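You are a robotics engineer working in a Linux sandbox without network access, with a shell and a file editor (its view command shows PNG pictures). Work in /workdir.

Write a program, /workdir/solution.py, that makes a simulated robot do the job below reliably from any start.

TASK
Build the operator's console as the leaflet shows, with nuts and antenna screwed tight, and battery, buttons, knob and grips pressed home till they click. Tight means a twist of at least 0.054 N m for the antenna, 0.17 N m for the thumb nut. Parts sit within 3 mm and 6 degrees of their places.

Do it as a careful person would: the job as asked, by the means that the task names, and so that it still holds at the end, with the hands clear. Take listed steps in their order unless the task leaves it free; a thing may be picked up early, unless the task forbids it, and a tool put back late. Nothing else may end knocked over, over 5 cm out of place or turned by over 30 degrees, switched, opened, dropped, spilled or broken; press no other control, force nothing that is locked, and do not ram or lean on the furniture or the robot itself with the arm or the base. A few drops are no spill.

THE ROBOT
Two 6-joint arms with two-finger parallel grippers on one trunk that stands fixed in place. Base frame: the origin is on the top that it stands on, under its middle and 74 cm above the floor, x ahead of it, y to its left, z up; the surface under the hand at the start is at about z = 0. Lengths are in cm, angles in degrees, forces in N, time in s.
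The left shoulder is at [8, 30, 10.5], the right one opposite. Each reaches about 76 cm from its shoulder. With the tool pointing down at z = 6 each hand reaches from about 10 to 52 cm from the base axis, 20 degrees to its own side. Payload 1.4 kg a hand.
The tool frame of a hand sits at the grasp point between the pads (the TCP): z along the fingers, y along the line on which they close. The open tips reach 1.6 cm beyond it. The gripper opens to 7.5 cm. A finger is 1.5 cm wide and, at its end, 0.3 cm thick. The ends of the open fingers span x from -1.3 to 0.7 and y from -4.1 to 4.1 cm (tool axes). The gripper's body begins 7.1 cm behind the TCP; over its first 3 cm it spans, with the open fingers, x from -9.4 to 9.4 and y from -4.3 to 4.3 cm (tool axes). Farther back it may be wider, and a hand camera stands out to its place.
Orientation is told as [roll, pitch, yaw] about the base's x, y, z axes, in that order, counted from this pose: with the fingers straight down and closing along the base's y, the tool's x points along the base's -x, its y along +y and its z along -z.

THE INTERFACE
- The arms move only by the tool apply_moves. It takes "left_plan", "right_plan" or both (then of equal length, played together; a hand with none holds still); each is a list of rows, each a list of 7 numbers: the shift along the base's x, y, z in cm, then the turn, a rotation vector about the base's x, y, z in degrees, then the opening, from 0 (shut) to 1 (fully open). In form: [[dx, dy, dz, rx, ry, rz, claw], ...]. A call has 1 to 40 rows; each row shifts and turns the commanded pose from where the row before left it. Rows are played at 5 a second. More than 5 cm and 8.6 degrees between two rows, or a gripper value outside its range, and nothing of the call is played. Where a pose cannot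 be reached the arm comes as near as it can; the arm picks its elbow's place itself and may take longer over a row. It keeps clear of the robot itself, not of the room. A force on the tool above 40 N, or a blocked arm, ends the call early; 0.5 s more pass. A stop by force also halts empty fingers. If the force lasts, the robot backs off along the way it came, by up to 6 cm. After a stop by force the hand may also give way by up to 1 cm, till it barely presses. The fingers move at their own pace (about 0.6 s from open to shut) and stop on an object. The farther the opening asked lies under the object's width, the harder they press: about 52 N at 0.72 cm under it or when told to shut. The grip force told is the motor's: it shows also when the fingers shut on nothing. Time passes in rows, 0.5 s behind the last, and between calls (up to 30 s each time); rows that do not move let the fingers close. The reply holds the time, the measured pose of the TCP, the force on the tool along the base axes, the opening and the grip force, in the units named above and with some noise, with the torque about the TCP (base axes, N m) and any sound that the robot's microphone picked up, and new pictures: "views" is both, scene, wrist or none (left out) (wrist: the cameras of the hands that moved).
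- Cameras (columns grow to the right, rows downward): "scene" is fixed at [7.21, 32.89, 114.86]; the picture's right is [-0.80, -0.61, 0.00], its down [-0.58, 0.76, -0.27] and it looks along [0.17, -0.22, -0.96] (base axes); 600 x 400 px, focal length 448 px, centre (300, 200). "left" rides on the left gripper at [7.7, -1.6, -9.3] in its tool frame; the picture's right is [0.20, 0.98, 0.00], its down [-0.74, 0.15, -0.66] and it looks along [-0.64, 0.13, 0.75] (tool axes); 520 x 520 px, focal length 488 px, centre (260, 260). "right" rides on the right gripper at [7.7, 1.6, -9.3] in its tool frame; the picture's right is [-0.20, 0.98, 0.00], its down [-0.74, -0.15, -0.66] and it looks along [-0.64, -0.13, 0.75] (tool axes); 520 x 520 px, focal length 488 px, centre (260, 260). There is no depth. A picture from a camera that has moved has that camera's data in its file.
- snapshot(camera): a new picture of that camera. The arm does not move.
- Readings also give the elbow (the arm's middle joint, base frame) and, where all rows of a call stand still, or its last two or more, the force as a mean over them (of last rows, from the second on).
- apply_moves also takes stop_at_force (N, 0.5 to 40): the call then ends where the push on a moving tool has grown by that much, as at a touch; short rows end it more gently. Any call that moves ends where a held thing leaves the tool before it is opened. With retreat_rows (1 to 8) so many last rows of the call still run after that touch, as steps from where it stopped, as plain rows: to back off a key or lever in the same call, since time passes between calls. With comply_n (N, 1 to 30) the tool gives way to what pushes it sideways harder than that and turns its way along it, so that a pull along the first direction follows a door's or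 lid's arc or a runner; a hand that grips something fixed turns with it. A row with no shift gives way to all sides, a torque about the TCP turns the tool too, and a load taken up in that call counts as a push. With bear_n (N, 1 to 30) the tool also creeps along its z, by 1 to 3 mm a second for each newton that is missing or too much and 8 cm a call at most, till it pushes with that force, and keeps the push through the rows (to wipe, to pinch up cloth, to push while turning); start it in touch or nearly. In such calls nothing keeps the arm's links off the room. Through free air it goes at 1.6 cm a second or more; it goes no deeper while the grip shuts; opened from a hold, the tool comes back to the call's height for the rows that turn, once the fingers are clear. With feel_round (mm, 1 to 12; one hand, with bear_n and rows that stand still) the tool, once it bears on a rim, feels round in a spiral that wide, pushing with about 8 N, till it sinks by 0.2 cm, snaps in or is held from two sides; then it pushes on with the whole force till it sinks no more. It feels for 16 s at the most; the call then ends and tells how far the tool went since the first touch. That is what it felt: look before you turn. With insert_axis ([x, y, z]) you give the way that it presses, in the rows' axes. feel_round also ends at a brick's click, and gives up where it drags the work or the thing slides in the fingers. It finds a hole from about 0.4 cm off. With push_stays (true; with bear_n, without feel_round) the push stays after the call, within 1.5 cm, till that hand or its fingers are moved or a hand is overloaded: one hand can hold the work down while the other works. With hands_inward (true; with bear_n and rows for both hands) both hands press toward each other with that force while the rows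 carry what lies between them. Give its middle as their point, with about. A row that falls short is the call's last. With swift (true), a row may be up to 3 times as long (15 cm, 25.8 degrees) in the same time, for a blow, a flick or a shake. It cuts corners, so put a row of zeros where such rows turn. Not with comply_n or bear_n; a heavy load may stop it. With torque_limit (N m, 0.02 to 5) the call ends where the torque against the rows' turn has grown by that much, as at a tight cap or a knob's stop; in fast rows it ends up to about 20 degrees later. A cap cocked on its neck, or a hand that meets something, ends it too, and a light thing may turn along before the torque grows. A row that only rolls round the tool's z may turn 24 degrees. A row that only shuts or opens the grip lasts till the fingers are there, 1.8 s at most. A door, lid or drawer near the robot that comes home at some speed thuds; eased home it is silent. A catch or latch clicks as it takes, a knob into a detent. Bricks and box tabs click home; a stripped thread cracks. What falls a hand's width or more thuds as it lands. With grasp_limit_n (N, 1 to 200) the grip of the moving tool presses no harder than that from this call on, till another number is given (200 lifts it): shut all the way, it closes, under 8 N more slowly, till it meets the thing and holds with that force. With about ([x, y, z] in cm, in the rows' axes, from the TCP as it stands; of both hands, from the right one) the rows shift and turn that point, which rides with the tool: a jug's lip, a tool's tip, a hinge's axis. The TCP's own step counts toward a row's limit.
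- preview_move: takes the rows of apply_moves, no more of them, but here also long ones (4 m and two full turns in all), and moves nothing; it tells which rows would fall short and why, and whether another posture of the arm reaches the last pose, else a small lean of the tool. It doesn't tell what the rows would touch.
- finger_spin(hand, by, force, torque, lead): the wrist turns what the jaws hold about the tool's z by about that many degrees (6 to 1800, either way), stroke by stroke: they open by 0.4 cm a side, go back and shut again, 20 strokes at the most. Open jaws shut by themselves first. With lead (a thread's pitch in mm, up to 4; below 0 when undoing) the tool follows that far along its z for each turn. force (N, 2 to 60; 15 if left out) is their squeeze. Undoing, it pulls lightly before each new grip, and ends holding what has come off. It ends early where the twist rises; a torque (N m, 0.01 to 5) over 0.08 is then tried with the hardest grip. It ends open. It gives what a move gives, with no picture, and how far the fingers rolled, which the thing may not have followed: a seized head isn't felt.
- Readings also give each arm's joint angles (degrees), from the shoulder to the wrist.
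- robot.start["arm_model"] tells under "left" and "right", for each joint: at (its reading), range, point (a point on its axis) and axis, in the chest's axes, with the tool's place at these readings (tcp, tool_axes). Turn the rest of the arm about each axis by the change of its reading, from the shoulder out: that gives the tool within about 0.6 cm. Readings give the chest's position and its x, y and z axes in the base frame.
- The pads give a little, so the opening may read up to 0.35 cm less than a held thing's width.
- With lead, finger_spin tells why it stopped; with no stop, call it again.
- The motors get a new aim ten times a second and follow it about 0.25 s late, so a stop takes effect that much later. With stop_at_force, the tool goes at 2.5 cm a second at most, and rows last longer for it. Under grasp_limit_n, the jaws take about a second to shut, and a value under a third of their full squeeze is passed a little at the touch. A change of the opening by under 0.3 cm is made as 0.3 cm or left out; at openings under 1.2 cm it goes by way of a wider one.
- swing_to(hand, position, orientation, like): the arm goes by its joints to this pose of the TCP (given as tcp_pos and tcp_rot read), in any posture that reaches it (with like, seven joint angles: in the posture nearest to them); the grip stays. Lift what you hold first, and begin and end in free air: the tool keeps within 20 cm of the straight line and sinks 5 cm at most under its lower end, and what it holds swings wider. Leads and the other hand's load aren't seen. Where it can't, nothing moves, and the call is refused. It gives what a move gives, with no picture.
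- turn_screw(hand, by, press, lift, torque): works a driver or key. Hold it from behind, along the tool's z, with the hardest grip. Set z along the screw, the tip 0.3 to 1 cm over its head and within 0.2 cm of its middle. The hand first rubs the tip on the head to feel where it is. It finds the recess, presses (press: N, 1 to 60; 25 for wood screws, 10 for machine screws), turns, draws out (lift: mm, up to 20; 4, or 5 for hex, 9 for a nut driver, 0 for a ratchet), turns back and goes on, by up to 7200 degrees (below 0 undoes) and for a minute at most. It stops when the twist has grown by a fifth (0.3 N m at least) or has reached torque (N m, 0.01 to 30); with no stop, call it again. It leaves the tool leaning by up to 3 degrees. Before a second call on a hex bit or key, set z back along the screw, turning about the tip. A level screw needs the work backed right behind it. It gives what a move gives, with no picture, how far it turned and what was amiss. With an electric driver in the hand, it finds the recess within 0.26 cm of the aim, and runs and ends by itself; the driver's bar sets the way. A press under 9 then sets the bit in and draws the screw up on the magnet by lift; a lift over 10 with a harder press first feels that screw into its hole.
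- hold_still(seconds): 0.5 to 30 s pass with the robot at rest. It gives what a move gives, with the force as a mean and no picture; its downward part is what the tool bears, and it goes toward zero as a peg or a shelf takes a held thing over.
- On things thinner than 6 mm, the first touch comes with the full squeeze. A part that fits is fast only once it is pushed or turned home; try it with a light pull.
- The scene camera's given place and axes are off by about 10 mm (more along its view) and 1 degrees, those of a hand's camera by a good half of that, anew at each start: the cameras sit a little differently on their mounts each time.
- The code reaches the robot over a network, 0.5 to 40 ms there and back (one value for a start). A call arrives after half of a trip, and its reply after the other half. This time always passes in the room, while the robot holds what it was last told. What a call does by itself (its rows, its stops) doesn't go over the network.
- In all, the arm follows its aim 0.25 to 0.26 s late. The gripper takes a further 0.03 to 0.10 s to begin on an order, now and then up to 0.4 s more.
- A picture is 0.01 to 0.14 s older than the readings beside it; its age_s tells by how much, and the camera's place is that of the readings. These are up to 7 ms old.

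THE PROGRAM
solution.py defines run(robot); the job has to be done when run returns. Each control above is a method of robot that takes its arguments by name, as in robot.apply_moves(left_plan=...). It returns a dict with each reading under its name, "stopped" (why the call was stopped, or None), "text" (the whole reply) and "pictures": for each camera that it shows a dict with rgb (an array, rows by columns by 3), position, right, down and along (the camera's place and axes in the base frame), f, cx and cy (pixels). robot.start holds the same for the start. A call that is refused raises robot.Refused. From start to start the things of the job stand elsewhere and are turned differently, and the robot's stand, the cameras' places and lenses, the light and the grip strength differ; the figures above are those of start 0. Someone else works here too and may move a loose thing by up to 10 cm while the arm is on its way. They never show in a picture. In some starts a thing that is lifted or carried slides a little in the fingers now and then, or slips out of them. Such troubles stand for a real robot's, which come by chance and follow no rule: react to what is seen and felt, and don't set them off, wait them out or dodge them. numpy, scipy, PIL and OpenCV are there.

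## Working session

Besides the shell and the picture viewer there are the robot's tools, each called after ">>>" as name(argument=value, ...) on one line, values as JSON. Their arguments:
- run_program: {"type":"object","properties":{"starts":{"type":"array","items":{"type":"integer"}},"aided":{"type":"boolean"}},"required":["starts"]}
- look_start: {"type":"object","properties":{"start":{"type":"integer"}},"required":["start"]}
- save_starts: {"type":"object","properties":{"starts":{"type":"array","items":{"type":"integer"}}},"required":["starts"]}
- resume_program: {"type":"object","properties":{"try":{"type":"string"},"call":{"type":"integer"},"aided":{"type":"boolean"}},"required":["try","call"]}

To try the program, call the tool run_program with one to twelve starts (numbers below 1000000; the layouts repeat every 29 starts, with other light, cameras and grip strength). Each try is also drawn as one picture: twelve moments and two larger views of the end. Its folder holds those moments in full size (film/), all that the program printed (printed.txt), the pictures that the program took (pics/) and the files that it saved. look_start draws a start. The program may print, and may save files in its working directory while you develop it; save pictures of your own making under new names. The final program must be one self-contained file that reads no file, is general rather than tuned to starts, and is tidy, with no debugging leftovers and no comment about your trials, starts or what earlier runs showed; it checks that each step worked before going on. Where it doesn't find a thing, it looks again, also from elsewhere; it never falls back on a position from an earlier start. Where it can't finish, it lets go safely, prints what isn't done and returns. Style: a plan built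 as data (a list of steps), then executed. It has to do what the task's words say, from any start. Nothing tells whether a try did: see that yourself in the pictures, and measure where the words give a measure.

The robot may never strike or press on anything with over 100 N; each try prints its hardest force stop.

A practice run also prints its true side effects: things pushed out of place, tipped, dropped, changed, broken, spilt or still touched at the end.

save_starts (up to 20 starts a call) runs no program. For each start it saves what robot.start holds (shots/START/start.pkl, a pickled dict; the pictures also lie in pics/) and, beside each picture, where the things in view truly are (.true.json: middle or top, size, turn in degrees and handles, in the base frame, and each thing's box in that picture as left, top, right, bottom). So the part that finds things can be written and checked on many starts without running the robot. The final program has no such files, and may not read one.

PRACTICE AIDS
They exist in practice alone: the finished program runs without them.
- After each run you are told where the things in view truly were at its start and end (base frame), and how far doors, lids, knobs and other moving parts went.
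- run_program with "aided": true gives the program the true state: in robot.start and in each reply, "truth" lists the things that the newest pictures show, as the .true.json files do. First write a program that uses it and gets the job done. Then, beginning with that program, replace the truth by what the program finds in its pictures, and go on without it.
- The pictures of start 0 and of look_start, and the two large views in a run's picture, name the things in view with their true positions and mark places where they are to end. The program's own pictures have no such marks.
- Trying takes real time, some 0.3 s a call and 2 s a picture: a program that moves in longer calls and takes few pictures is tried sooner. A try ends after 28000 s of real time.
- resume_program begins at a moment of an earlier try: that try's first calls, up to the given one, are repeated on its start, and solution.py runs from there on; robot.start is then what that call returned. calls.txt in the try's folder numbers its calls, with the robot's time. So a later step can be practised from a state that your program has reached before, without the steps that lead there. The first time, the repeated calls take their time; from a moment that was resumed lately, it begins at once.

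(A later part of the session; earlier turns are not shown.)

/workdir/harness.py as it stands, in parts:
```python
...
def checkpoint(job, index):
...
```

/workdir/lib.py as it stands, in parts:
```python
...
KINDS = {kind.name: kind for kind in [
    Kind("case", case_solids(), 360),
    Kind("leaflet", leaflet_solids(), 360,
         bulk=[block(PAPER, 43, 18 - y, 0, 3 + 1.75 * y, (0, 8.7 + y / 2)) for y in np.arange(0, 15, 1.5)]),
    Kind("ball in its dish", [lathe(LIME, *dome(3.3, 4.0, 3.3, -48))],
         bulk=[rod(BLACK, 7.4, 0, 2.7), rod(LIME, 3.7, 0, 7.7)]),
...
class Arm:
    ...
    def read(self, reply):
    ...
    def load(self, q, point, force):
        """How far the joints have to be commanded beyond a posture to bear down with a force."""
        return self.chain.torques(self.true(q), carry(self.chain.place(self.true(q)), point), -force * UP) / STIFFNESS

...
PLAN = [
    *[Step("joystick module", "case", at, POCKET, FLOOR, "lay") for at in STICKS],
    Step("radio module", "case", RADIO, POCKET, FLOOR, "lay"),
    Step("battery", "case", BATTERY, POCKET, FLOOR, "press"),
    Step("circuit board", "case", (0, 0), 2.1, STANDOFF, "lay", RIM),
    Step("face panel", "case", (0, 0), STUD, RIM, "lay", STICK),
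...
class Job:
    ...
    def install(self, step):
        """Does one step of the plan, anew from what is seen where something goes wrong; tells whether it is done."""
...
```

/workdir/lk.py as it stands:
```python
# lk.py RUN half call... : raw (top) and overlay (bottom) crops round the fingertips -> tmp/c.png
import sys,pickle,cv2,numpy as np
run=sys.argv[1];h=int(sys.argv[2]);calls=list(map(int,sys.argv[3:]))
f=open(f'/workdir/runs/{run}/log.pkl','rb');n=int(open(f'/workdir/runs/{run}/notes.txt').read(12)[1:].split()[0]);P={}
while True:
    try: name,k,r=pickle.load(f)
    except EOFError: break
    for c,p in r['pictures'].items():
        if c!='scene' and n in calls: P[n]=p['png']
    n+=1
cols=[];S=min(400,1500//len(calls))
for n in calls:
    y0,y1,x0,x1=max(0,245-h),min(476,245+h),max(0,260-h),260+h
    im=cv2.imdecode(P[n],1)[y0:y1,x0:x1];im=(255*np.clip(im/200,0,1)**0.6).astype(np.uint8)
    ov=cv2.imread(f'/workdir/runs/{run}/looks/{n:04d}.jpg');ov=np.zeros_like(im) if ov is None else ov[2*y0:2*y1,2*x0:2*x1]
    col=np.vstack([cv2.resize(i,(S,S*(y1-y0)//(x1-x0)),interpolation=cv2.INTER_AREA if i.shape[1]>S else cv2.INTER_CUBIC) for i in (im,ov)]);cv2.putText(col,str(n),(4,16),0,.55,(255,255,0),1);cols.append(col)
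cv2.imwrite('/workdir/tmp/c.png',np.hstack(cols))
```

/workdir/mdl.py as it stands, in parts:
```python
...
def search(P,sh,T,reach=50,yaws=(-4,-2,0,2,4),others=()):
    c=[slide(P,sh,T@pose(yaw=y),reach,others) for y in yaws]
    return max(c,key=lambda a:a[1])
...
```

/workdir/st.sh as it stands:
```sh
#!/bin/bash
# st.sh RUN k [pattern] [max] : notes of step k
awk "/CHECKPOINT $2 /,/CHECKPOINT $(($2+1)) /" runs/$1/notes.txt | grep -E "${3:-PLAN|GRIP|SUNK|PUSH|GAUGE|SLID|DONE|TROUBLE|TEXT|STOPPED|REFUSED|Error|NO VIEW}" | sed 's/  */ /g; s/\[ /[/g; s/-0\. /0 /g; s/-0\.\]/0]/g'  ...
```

```bash
cd /workdir; for a in "030_start1 7" "030_start2 6" "030_start2 7" "030_start6 7" "030_start6 6"; do echo "== $a"; W=125 ./st.sh $a 'PLAN|GRIP|SUNK|TRUTH|SLID|TROUBLE|STROKE' 60 | awk '/STROKE/{exit} {print}' | grep -v 'foot \[4.4' | head -17; done
```

```text
== 030_start1 7
[464 743s] PLAN thumb nut 14.09 left [30.97 30.56] lean [0 0] [19. 2.] 1.80
[471 753s] GRIP thumb nut left opening 2.05 pad in part [-0.06 0.01 1.02] off [-0.04 0.03 0.03 -0.32 0.43 120.58]
[480 766s] PLAN thumb nut 7.64 right [19.14 1.83] lean [0 0] None 1.80
[488 776s] GRIP thumb nut right opening 1.94 pad in part [-0.04 0 1.04] off [-0.01 0.03 0.01 -0.71 -0.02 120.48]
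[495 785s] SUNK thumb nut [0, 0.55, 0] below entry 0.21 [0.08 0.55 0.79 0.29 -0.29 0.33]
[495 785s] TRUTH thumb nut [31.5 -22.7 6.1] -157.00 tilt 1 foot [5.3, 6.9]
[504 797s] SUNK thumb nut [0, 0, 0] below entry -0.00 [0. 0.07 1. -0.08 -0.08 0.36]
[504 797s] TRUTH thumb nut [32. -22.5 6.1] -157.00 tilt 1 foot [5.3, 6.9]
[513 808s] SUNK thumb nut [0, 0, 0] below entry -0.08 [0.07 -0.03 1.08 0.04 0 0.44]
[513 808s] TRUTH thumb nut [32.1 -22.5 6.1] -157.00 tilt 0 foot [5.3, 6.9]
[519 815s] SUNK thumb nut [0, 0, 0] below entry 0.32 [-0.19 0.03 0.68 1.34 1.36 0.43]
[519 815s] TRUTH thumb nut [32.1 -22.8 5.7] -158.00 tilt 0 foot [5.0, 6.5]
[521 818s] TRUTH thumb nut [32.1 -22.8 5.7] 179.00 tilt 0 foot [5.0, 6.5]
[522 820s] TRUTH thumb nut [32.1 -22.8 5.7] 155.00 tilt 0 foot [5.0, 6.5]
[523 822s] TRUTH thumb nut [32.1 -22.8 5.7] 131.00 tilt 0 foot [5.0, 6.5]
[524 823s] TRUTH thumb nut [32.1 -22.8 5.7] 107.00 tilt 0 foot [5.0, 6.5]
[525 825s] TRUTH thumb nut [32.1 -22.8 5.7] 83.00 tilt 0 foot [5.0, 6.5]
== 030_start2 6
[213 298s] PLAN thumb nut 9.16 right [41.95 -45.13] lean [0 0] None 1.80
[223 312s] GRIP thumb nut right opening 1.95 pad in part [-0.07 0.01 1.12] off [0.05 0.06 -0.07 0.81 0.17 29.29]
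[231 323s] SUNK thumb nut [0, 0.55, 0] below entry 0.04 [0.05 0.4 0.96 3.78 0.07 0.51]
[231 323s] TRUTH thumb nut [31.9 -1.5 6.1] 172.00 tilt 2 foot [5.3, 6.9]
[236 329s] SUNK thumb nut [0, 0, 0] below entry 0.36 [0.04 0.02 0.64 0.62 0 -0.26]
[236 329s] TRUTH thumb nut [32. -1.2 5.7] 172.00 tilt 0 foot [5.0, 6.5]
[238 332s] TRUTH thumb nut [32. -1.2 5.7] 149.00 tilt 0 foot [5.0, 6.5]
[239 334s] TRUTH thumb nut [32. -1.2 5.7] 125.00 tilt 0 foot [5.0, 6.5]
[240 336s] TRUTH thumb nut [32. -1.2 5.7] 101.00 tilt 0 foot [5.0, 6.5]
[241 338s] TRUTH thumb nut [32. -1.2 5.7] 77.00 tilt 0 foot [5.0, 6.5]
[242 339s] TRUTH thumb nut [32. -1.2 5.7] 53.00 tilt 0 foot [5.0, 6.5]
[243 341s] TRUTH thumb nut [32. -1.2 5.7] 29.00 tilt 0 foot [5.0, 6.5]
[244 343s] TRUTH thumb nut [32. -1.2 5.7] 6.00 tilt 0 foot [5.0, 6.5]
[245 344s] TRUTH thumb nut [32. -1.2 5.7] -19.00 tilt 0 foot [4.9, 6.4]
[246 346s] TRUTH thumb nut [32. -1.2 5.7] -43.00 tilt 0 foot [4.9, 6.4]
[247 347s] TRUTH thumb nut [32.1 -1.2 5.7] -48.00 tilt 0 foot [4.9, 6.4]
== 030_start2 7
[390 604s] PLAN thumb nut 8.74 right [20.47 -17.16] lean [0 0] None 1.80
[398 615s] GRIP thumb nut right opening 2.06 pad in part [-0.1 0.02 1.08] off [-0.09 -0.01 -0.03 0.71 0.42 -179.57]
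[404 622s] SUNK thumb nut [0, 0.55, 0] below entry 0.10 [-0.07 0.56 0.9 -0.34 0.02 -0.79]
[404 622s] TRUTH thumb nut [31.7 -23.1 6.1] 68.00 tilt 0 foot [5.3, 6.9]
[411 630s] SUNK thumb nut [0, 0, 0] below entry 0.03 [0.06 -0.13 0.97 -1.37 -0.64 -0.79]
[411 630s] TRUTH thumb nut [32.2 -22.6 6.1] 68.00 tilt 1 foot [5.3, 6.9]
[419 640s] SUNK thumb nut [0, 0, 0] below entry -0.00 [0.01 -0.11 1. -1.05 -0.55 -0.8 ]
[419 640s] TRUTH thumb nut [32.2 -22.6 6.1] 68.00 tilt 1 foot [5.3, 6.9]
[425 646s] SUNK thumb nut [0, 0, 0] below entry 0.35 [-0.07 0.11 0.65 0.06 -0.42 -0.81]
[425 646s] TRUTH thumb nut [32.1 -22.7 5.7] 68.00 tilt 0 foot [5.0, 6.5]
[427 650s] TRUTH thumb nut [32.1 -22.7 5.7] 45.00 tilt 0 foot [5.0, 6.5]
[428 651s] TRUTH thumb nut [32.1 -22.7 5.7] 21.00 tilt 0 foot [5.0, 6.5]
[429 653s] TRUTH thumb nut [32.1 -22.7 5.7] -3.00 tilt 0 foot [5.0, 6.5]
[430 655s] TRUTH thumb nut [32.1 -22.7 5.7] -27.00 tilt 0 foot [5.0, 6.5]
[431 656s] TRUTH thumb nut [32.1 -22.7 5.7] -51.00 tilt 0 foot [5.0, 6.5]
[432 658s] TRUTH thumb nut [32.1 -22.7 5.7] -76.00 tilt 0 foot [5.0, 6.5]
[433 660s] TRUTH thumb nut [32.1 -22.7 5.7] -99.00 tilt 0 foot [5.0, 6.5]
== 030_start6 7
[461 706s] PLAN thumb nut 20.57 left [14.58 32.91] lean [-35. 0] [19. 4.] 1.80
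[471 718s] GRIP thumb nut left opening 1.94 pad in part [0.11 0.04 1.15] off [0.01 -0.31 -0.08 -17.15 -0.25 23.61]
[473 725s] TROUBLE the arm cannot get there
[484 743s] PLAN thumb nut 8.70 left [19.15 0.21] lean [0 0] None 1.80
[490 754s] GRIP thumb nut left opening 2.05 pad in part [0.17 0.02 0.94] off [-0.13 0.1 0.11 -0.23 -0.25 -29.55]
[499 771s] SUNK thumb nut [0, 0.55, 0] below entry 0.27 [0.03 0.71 0.72 0.43 -0.04 0.49]
[499 771s] TRUTH thumb nut [31.6 -2.2 6.1] -32.00 tilt 0 foot [5.3, 6.9]
[511 786s] SUNK thumb nut [0, 0, 0] below entry -0.04 [0.01 0 1.04 -0.77 -0.43 0.53]
[511 786s] TRUTH thumb nut [32.3 -2.6 6.1] -32.00 tilt 1 foot [5.3, 6.9]
[515 791s] SUNK thumb nut [0, 0, 0] below entry 0.07 [0.04 0.01 0.93 -0.45 -0.4 0.56]
[515 791s] TRUTH thumb nut [32.2 -2.6 6.1] -32.00 tilt 1 foot [5.3, 6.9]
[519 796s] SUNK thumb nut [0, 0, 0] below entry -0.02 [-0.06 -0.05 1.02 -0.3 -0.26 0.6 ]
[519 796s] TRUTH thumb nut [32.2 -2.6 6.1] -32.00 tilt 0 foot [5.3, 6.9]
[528 808s] SUNK thumb nut [0, 0, 0] below entry -0.08 [0.1 0.08 1.08 -0.34 -0.64 0.54]
[528 808s] TRUTH thumb nut [32.3 -2.5 6.1] -32.00 tilt 1 foot [5.3, 6.9]
[541 825s] SUNK thumb nut [0, 0, 0] below entry -0.04 [0.01 0.09 1.04 0.04 -0.25 0.56]
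[541 825s] TRUTH thumb nut [32.2 -2.6 6.1] -32.00 tilt 1 foot [5.3, 6.9]
== 030_start6 6
[260 386s] PLAN thumb nut 8.30 left [22.14 -13.12] lean [0 0] None 1.80
[276 408s] GRIP thumb nut left opening 1.94 pad in part [0.04 0.02 1.07] off [-0.04 -0.02 -0.02 0.37 0.18 60.03]
[283 418s] SUNK thumb nut [0, 0.55, 0] below entry 0.04 [0.03 0.5 0.96 -0.2 0.23 -0.47]
[283 418s] TRUTH thumb nut [31.8 19.1 6.1] -108.00 tilt 1 foot [5.3, 6.9]
[290 426s] SUNK thumb nut [0, 0, 0] below entry 0.32 [-0.03 0.04 0.68 -0.72 0.73 -0.53]
[290 426s] TRUTH thumb nut [32.1 18.8 5.7] -108.00 tilt 0 foot [5.0, 6.5]
[292 429s] TRUTH thumb nut [32.1 18.8 5.7] -131.00 tilt 0 foot [5.0, 6.5]
[293 431s] TRUTH thumb nut [32.1 18.8 5.7] -155.00 tilt 0 foot [5.0, 6.5]
[294 432s] TRUTH thumb nut [32.1 18.8 5.7] -179.00 tilt 0 foot [5.0, 6.5]
[295 434s] TRUTH thumb nut [32.1 18.8 5.7] 156.00 tilt 0 foot [5.0, 6.5]
[296 436s] TRUTH thumb nut [32.1 18.8 5.7] 133.00 tilt 0 foot [5.0, 6.5]
[297 438s] TRUTH thumb nut [32.1 18.8 5.7] 109.00 tilt 0 foot [5.0, 6.5]
[298 440s] TRUTH thumb nut [32.1 18.8 5.7] 85.00 tilt 0 foot [5.0, 6.5]
[299 441s] TRUTH thumb nut [32.1 18.8 5.7] 61.00 tilt 0 foot [4.9, 6.4]
[300 442s] TRUTH thumb nut [32.1 18.8 5.7] 55.00 tilt 0 foot [4.9, 6.4]
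```

```bash
cd /workdir; grep -E "^\[(49[1-9]|50[0-9]|51[01]) " runs/030_start6/notes.txt | grep -E "track|held|SLID" | sed 's/  */ /g; s/\[ /[/g' | cut -c1-135 | head -24; python lk.py 030_start6 240 490 491 499 511
```

```text
[491 762s] held 1 edges 0.71 like 0.22 surprise 2.65 [0.11 0.02 -0.05 0.12 -2.57 0.03]
[491 762s] held 4 edges 0.72 like 0.23 surprise 0.65 [0.13 0.03 -0.07 0.36 -2.87 0.14]
[491 762s] track case 0.00 edges 0.60 like 0.60 surprise 4.47 share 0.09 bare 0.00 [0.03 0.15 0.04] True
[491 762s] track face panel 0.00 edges 0.86 like 0.83 surprise 25.19 share 0.70 bare 0.03 [0.08 0. -0.15] True
[491 762s] track circuit board 0.00 edges 0.86 like 0.67 surprise 3.26 share 0.04 bare 0.00 [0.02 0. -0.03] True
[491 762s] track joystick module 0.00 edges 0.70 like 0.49 surprise 0.20 share 0.10 bare 0.00 [-0.01 -0.01 0.01] True
[491 762s] track joystick module 0.00 edges 0.80 like 0.48 surprise 0.76 share 0.13 bare 0.28 [-0. -0. -0.02] True
[494 764s] held 1 edges 0.73 like 0.21 surprise 3.39 [0.14 0.02 -0.09 0.11 -2.66 0.05]
[494 764s] held 4 edges 0.73 like 0.22 surprise 1.13 [0.18 0.03 -0.12 0.29 -2.98 0.23]
[494 764s] track case 0.00 edges 0.69 like 0.68 surprise 7.48 share 0.11 bare 0.07 [-0.07 0.08 0.08] True
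[494 764s] track face panel 0.00 edges 0.86 like 0.84 surprise 18.07 share 0.63 bare 0.02 [0.1 -0.11 0.06] True
[494 764s] track circuit board 0.00 edges 0.85 like 0.40 surprise 4.12 share 0.05 bare 0.00 [0.08 -0.03 0.05] True
[494 764s] track joystick module 0.00 edges 0.82 like 0.48 surprise 2.97 share 0.14 bare 0.23 [-0.01 0.03 0. ] True
[497 768s] held 1 edges 0.73 like 0.21 surprise 3.41 [0.14 0.02 -0.09 0.09 -2.67 0.06]
[497 768s] held 4 edges 0.72 like 0.21 surprise 1.12 [0.17 0.04 -0.12 0.39 -2.97 0.25]
[497 768s] track case 0.00 edges 0.75 like 0.67 surprise 10.08 share 0.11 bare 0.05 [-0.08 -0.01 0.08] True
[497 768s] track face panel 0.00 edges 0.88 like 0.86 surprise 9.29 share 0.63 bare 0.02 [0.08 -0.06 -0.01] True
[497 768s] track circuit board 0.00 edges 0.90 like 0.42 surprise 1.88 share 0.05 bare 0.00 [0.07 -0.01 0.03] True
[497 768s] track joystick module 0.00 edges 0.93 like 0.46 surprise 0.17 share 0.06 bare 0.00 [-0.01 -0.01 0. ] True
[497 768s] track joystick module 0.00 edges 0.86 like 0.47 surprise 1.17 share 0.14 bare 0.23 [-0. 0.01 -0.01] True
[499 771s] held 1 edges 0.74 like 0.20 surprise 3.20 [0.14 0.02 -0.09 0.11 -2.58 0.05]
[499 771s] held 4 edges 0.74 like 0.21 surprise 1.06 [0.16 0.04 -0.11 0.46 -2.87 0.24]
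[499 771s] track case 0.00 edges 0.96 like 0.66 surprise 3.98 share 0.11 bare 0.02 [-0.02 -0.06 0.06] True
[499 771s] track face panel 0.00 edges 0.86 like 0.86 surprise 42.86 share 0.62 bare 0.03 [0.04 -0. -0.17] False
```

View /workdir/tmp/c.png

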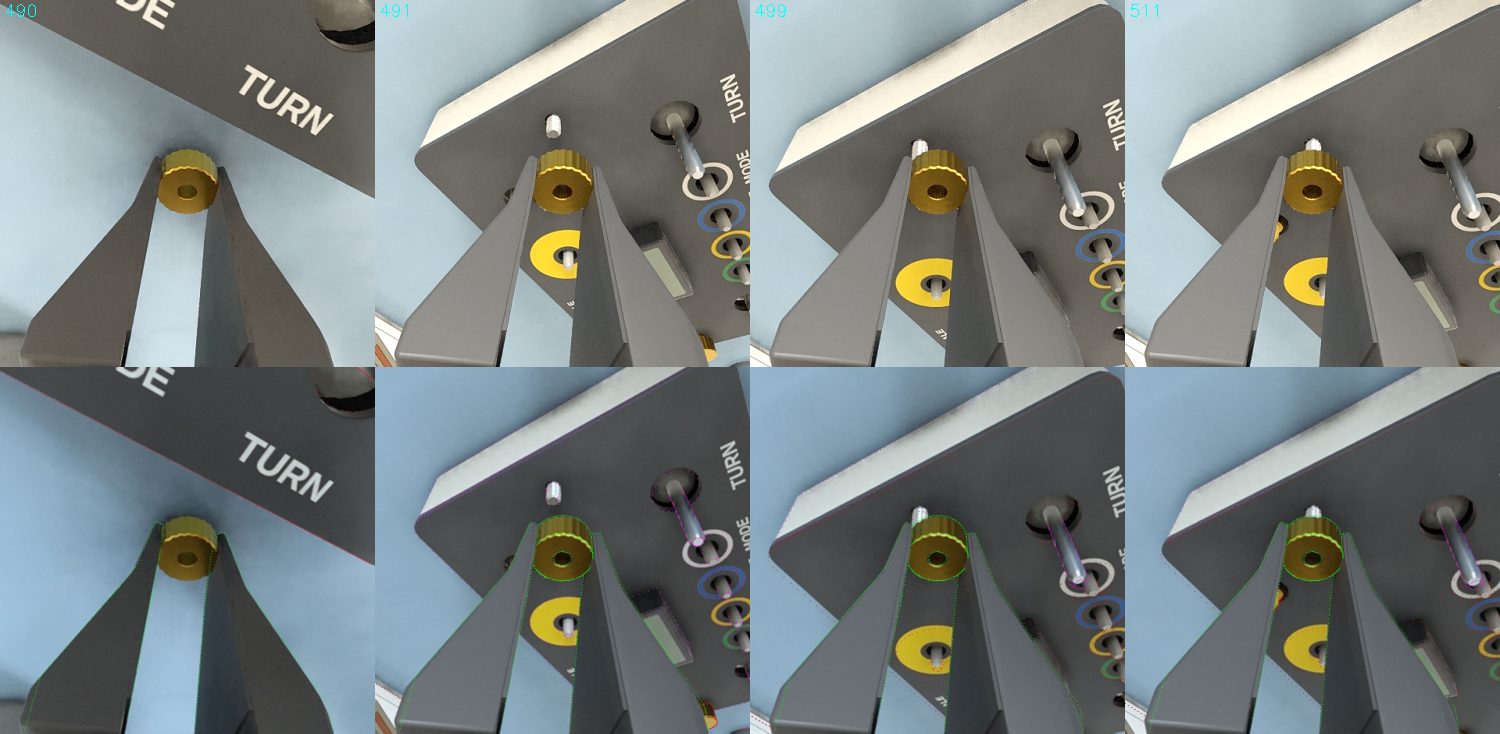

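```bash
cd /workdir; cat > t59.py <<'E'
import glob,re,collections,numpy as np
S=collections.defaultdict(list)
for d in sorted(glob.glob('runs/029_*')+glob.glob('runs/030_*')):
    if d=='runs/029_start7': continue
    prev=None;L=open(d+'/notes.txt').readlines()
    for i,l in enumerate(L):
        m=re.search(r'\[(\d+) .*SUNK (.*) \[0, (\S+), 0\] below entry (\S+) \[(.*)\]',l)
        if 'GRIP' in l: prev=None
        if m:
            k=m[2] if 'button' not in m[2] or 'stop' in m[2] else 'button';v=np.array(m[5].split(),float)
            if m[3]!='0':
                f=[re.search(r'foot \[(\S+),',x) for x in L[i+1:i+3] if 'TRUTH' in x];prev=[float(m[4]),max([float(x[1]) for x in f],default=np.nan)];tot=prev[0]
            elif prev and float(m[4])>.25 and prev[0]<.45: S[k].append([tot,prev[1],v[0],v[1]]);prev=None
            elif prev: tot+=float(m[4])
for k,v in S.items():
    v=np.array(v);p=np.polyfit(v[:,0],v[:,2],1);print(k,len(v),'under %.2f±%.2f'%(v[:,0].mean(),v[:,0].std()),'true foot %.2f±%.2f'%(np.nanmean(v[:,1]),np.nanstd(v[:,1])),'x %.2f±%.2f'%(v[:,2].mean(),v[:,2].std()),'y %.2f±%.2f'%(v[:,3].mean(),v[:,3].std()),'slope %.2f'%p[0],'corr %.2f'%np.corrcoef(v[:,0],v[:,2])[0,1])
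E
python t59.py; grep -hE "track (face panel|case) 0.00 .*False" runs/030_start{2,6,9,17,23}/notes.txt | awk '{for(i=1;i<=NF;i++){if($i=="edges")e=$(i+1);if($i=="surprise")s=$(i+1);if($i=="share")h=$(i+1)}; k=$4; if(e>0.7&&s>=30)a[k]++; else b[k]++} END{for(k in a)print k,"surprised",a[k],"other",b[k]}';  grep -hcE "track face panel 0.00 .*True" runs/030_start{2,6,9,17,23}/notes.txt | tr '\n' ' '
```

```text
thumb nut 32 under 0.08±0.05 true foot 5.30±0.00 x -0.05±0.07 y 0.02±0.04 slope -0.07 corr -0.05
antenna 15 under 0.04±0.05 true foot 5.30±0.00 x -0.05±0.05 y 0.04±0.06 slope -0.54 corr -0.49
button 55 under 0.09±0.06 true foot 5.25±0.05 x -0.05±0.04 y -0.03±0.05 slope -0.07 corr -0.11
stop button 13 under 0.04±0.04 true foot nan±nan x -0.00±0.04 y 0.03±0.04 slope -0.35 corr -0.38
dial knob 14 under 0.15±0.08 true foot 5.30±0.00 x -0.01±0.11 y 0.00±0.05 slope 1.03 corr 0.77
dust boot 26 under 0.07±0.09 true foot 7.82±0.11 x -0.04±0.07 y 0.02±0.07 slope -0.23 corr -0.29
ball grip 27 under -0.19±0.14 true foot 7.83±0.05 x -0.05±0.06 y -0.02±0.06 slope 0.06 corr 0.13
face surprised 8 other 21
234 178 157 171 179 /workdir/t59.py:16: RuntimeWarning: Mean of empty slice
  v=np.array(v);p=np.polyfit(v[:,0],v[:,2],1);print(k,len(v),'under %.2f±%.2f'%(v[:,0].mean(),v[:,0].std()),'true foot %.2f±%.2f'%(np.nanmean(v[:,1]),np.nanstd(v[:,1])),'x %.2f±%.2f'%(v[:,2].mean(),v[:,2].std()),'y %.2f±%.2f'%(v[:,3].mean(),v[:,3].std()),'slope %.2f'%p[0],'corr %.2f'%np.corrcoef(v[:,0],v[:,2])[0,1])
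numpy/lib/_nanfunctions_impl.py:2015: RuntimeWarning: Degrees of freedom <= 0 for slice.
  var = nanvar(a, axis=axis, dtype=dtype, out=out, ddof=ddof,
```

```bash
cd /workdir; grep -E "TROUBLE.*(left the tool|moved in the fingers|keeps sliding)" runs/02[0-9]_*/notes.txt runs/030_*/notes.txt | cut -c6-110; echo; grep -E "SLID" runs/029_*/notes.txt runs/030_*/notes.txt | sed 's/  */ /g' | awk '$5>9' | cut -c6-130 | head -30; echo; grep -E "^\[(1[67][0-9]) " runs/030_start25/notes.txt | grep -E "PLAN|GRIP|TEXT|LOOK|FOUND" | sed 's/  */ /g' | cut -c1-200 | head
```

```text
025_start0/notes.txt:[869 1371s] TROUBLE stopped in row 1 (left hand): the held thing left the tool; the 
025_start0/notes.txt:[880 1386s] TROUBLE stopped in row 1 (left hand): the held thing left the tool; the 
025_start0/notes.txt:[895 1412s] TROUBLE stopped in row 1 (left hand): the held thing left the tool; the 
025_start0/notes.txt:[910 1431s] TROUBLE stopped in row 1 (left hand): the held thing left the tool; the 
025_start0/notes.txt:[945 1475s] TROUBLE stopped in row 1 (left hand): the held thing left the tool; the 
025_start0/notes.txt:[971 1510s] TROUBLE stopped in row 2 (left hand): the held thing left the tool; the 
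026_start0/notes.txt:[913 1427s] TROUBLE stopped in row 1 (left hand): the held thing left the tool; the 
028_start0/notes.txt:[899 1412s] TROUBLE stopped in row 7 (right hand): the held thing left the tool; the
029_start7/notes.txt:[2939 4521s] TROUBLE the part has moved in the fingers
029_start9/notes.txt:[1196 1650s] TROUBLE the part has moved in the fingers
030_start2/notes.txt:[1080 1657s] TROUBLE the part has moved in the fingers
030_start25/notes.txt:[172 263s] TROUBLE stopped in row 6 (right hand): the held thing left the tool; the

029_start1/notes.txt:[191 312s] SLID 29.21 12.37 [ 0.24 -0.01 -0.59 -0.39 -6.87 -0.1 ]
029_start1/notes.txt:[192 315s] SLID 29.21 10.18 [-0.08 0.14 -0.03 4.57 1.25 0.69]
029_start10/notes.txt:[164 265s] SLID 29.21 12.49 [ 0.02 0.02 -0.63 0.19 -0.29 -0.27]
029_start3/notes.txt:[96 132s] SLID 8.66 26.76 [ 0.05 0. -0.69 0.26 -2.23 0.37]
029_start7/notes.txt:[207 316s] SLID 29.21 9.13 [ 0.12 0.02 0. 0.54 -4.74 -0.56]
029_start8/notes.txt:[54 110s] SLID 8.66 23.00 [ 0. -0.21 -0.75 0.26 0.03 0.07]
029_start8/notes.txt:[212 314s] SLID 29.21 11.52 [ 0. -0.02 -0.53 -0.39 -0. -0.1 ]
030_start1/notes.txt:[140 243s] SLID 5.72 18.90 [ 0.12 -0.03 -0.77 -0.68 -3.68 -0.63]
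030_start17/notes.txt:[124 202s] SLID 16.55 14.48 [ 0.01 0.07 -0.52 2.58 -0.12 0.41]
030_start3/notes.txt:[26 64s] SLID 8.66 35.09 [ 0.03 -0.06 -0.77 -2.37 -0.79 0.34]
030_start3/notes.txt:[171 260s] SLID 16.55 9.31 [-0.05 0. -0.37 -0.02 2.08 0.2 ]

[161 250s] LOOK right [ 42.99 -18.75 8.5 ] seen ['leaflet', 'circuit board', 'antenna']
[163 252s] LOOK right [ 42.87 -18.7 2.87] seen ['circuit board']
[167 257s] LOOK right [ 42.99 -18.55 2.77] seen ['circuit board']
[168 258s] LOOK right [ 42.91 -18.58 2.42] seen ['circuit board']
[170 260s] GRIP circuit board right opening 2.30 pad in part [0.02 0.01 1.39] off [-0. -0.03 -0.14 -0.46 -0.49 0.33]
[170 260s] LOOK right [ 42.87 -18.61 2.39] seen ['circuit board']
[171 262s] TEXT apply_moves ['stopped in row 6 (right hand): the held thing left the tool; the commanded pose is now the measured one']
[175 266s] FOUND circuit board [ 44.53 -17.62 -88.68] False
[175 266s] LOOK right [ 41.23 -14.99 19.33] seen ['leaflet', 'ball in its dish', 'antenna', 'circuit board']
[175 266s] PLAN circuit board 3.09 right [ 44.53 -17.62] lean [-0. -0.] None 1.80
```

```bash
cd /workdir; cat build.py; cat > rp.py <<'E'
# rp.py SRC RUN call... : replays a run with the code that made it; dumps the job as it stood right after that call -> tmp/st_RUN_call.pkl
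import os,sys,re,glob,pickle;os.environ['NOTES']='/dev/null'
src,run,calls=sys.argv[1],sys.argv[2],sorted(map(int,sys.argv[3:]))
head=open('/workdir/lib.py').read().split('# ---')[0]
exec(head+''.join(open(f).read()+'\n' for f in sorted(glob.glob(f'/workdir/{src}/*.py')))+open('/workdir/harness.py').read())
shown=lambda look:None
cks=[(int(c),int(k)) for k,c in re.findall(r'CHECKPOINT (\d+) call (\d+)',open(f'/workdir/runs/{run}/notes.txt').read())]
f=open(f'/workdir/runs/{run}/log.pkl','rb');LOG=[]
while len(LOG)<=calls[-1]: LOG.append(pickle.load(f))
class Done(BaseException): pass
class Fake:
    Refused=ValueError
    def __init__(s,n,stop): s.n,s.stop,s.start=n,stop,LOG[0][2]
    def __getattr__(s,name):
        def call(**k):
            s.n+=1;nm,kk,r=LOG[s.n];assert nm==name,(s.n,nm,name)
            for p in r['pictures'].values(): p['rgb']=cv2.imdecode(p['png'],1)[:,:,::-1]
            if s.n==s.stop: raise Done
            return r
        return call
for call in calls:
    c,k=max(x for x in cks if x[0]<call)
    class U(_pk.Unpickler):
        def persistent_load(s, k): return KINDS[k[1]] if k[0] == "kind" else PLAN[k[1]] if k[0] == "step" else globals()[k[1]]
    job=U(open(f'/workdir/runs/{run}/ck{k:02d}.pkl','rb')).load()[0];job.robot=Fake(c,call)
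    for a in job.arms: a.robot=job.robot;a.reply={}
    try: job.install(PLAN[k])
    except Done:
        job.data=LOG[call][2];os.chdir('/workdir/tmp');checkpoint(job,99);os.rename('ck99.pkl',f'st_{run}_{call}.pkl')
E
(python rp.py backup/src_05 030_start9 928 943; python rp.py backup/src_05 030_start16 788 873 1262 1401; python rp.py backup/src_05 030_start6 491 499 511) & (python rp.py backup/src_05 030_start2 987 1080; python rp.py backup/src_05 030_start1 276 677 699 844;  python rp.py backup/src_05 030_start3 206 281); wait; ls tmp/st_*
```

```text
import sys,glob,re
src="\n\n".join(open(f).read() for f in sorted(glob.glob('/workdir/src/*.py')))
if sys.argv[1:]==['final']:
    src="".join(l for l in src.splitlines(True) if not l.rstrip().endswith('#dbg'))
    open('/workdir/solution.py','w').write(src)
else:
    lib=src+"\n\n"+open('/workdir/harness.py').read()
    open('/workdir/lib.py','w').write(lib)
    if sys.argv[1:]: open('/workdir/solution.py','w').write(lib+"\n\n"+open(sys.argv[1]).read())Traceback (most recent call last):
  File "/workdir/rp.py", line 7, in <module>
    cks=[(int(c),int(k)) for k,c in re.findall(r'CHECKPOINT (\d+) call (\d+)',open(f'/workdir/runs/{run}/notes.txt').read())]
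                                                                              ~~~~^^^^^^^^^^^^^^^^^^^^^^^^^^^^^^^^^^
FileNotFoundError: [Errno 2] No such file or directory: '/workdir/runs/<function run at 0x7fabd8225080>/notes.txt'
Traceback (most recent call last):
  File "/workdir/rp.py", line 7, in <module>
    cks=[(int(c),int(k)) for k,c in re.findall(r'CHECKPOINT (\d+) call (\d+)',open(f'/workdir/runs/{run}/notes.txt').read())]
                                                                              ~~~~^^^^^^^^^^^^^^^^^^^^^^^^^^^^^^^^^^
FileNotFoundError: [Errno 2] No such file or directory: '/workdir/runs/<function run at 0x7f5b3a6ad080>/notes.txt'
Traceback (most recent call last):
  File "/workdir/rp.py", line 7, in <module>
    cks=[(int(c),int(k)) for k,c in re.findall(r'CHECKPOINT (\d+) call (\d+)',open(f'/workdir/runs/{run}/notes.txt').read())]
                                                                              ~~~~^^^^^^^^^^^^^^^^^^^^^^^^^^^^^^^^^^
FileNotFoundError: [Errno 2] No such file or directory: '/workdir/runs/<function run at 0x7fc4a2e09080>/notes.txt'
Traceback (most recent call last):
  File "/workdir/rp.py", line 7, in <module>
    cks=[(int(c),int(k)) for k,c in re.findall(r'CHECKPOINT (\d+) call (\d+)',open(f'/workdir/runs/{run}/notes.txt').read())]
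                                                                              ~~~~^^^^^^^^^^^^^^^^^^^^^^^^^^^^^^^^^^
FileNotFoundError: [Errno 2] No such file or directory: '/workdir/runs/<function run at 0x7f02a6fbd080>/notes.txt'
Traceback (most recent call last):
  File "/workdir/rp.py", line 7, in <module>
    cks=[(int(c),int(k)) for k,c in re.findall(r'CHECKPOINT (\d+) call (\d+)',open(f'/workdir/runs/{run}/notes.txt').read())]
                                                                              ~~~~^^^^^^^^^^^^^^^^^^^^^^^^^^^^^^^^^^
FileNotFoundError: [Errno 2] No such file or directory: '/workdir/runs/<function run at 0x7f5215b01080>/notes.txt'
Traceback (most recent call last):
  File "/workdir/rp.py", line 7, in <module>
    cks=[(int(c),int(k)) for k,c in re.findall(r'CHECKPOINT (\d+) call (\d+)',open(f'/workdir/runs/{run}/notes.txt').read())]
                                                                              ~~~~^^^^^^^^^^^^^^^^^^^^^^^^^^^^^^^^^^
FileNotFoundError: [Errno 2] No such file or directory: '/workdir/runs/<function run at 0x7f0455d95080>/notes.txt'
ls: cannot access 'tmp/st_*': No such file or directory
```

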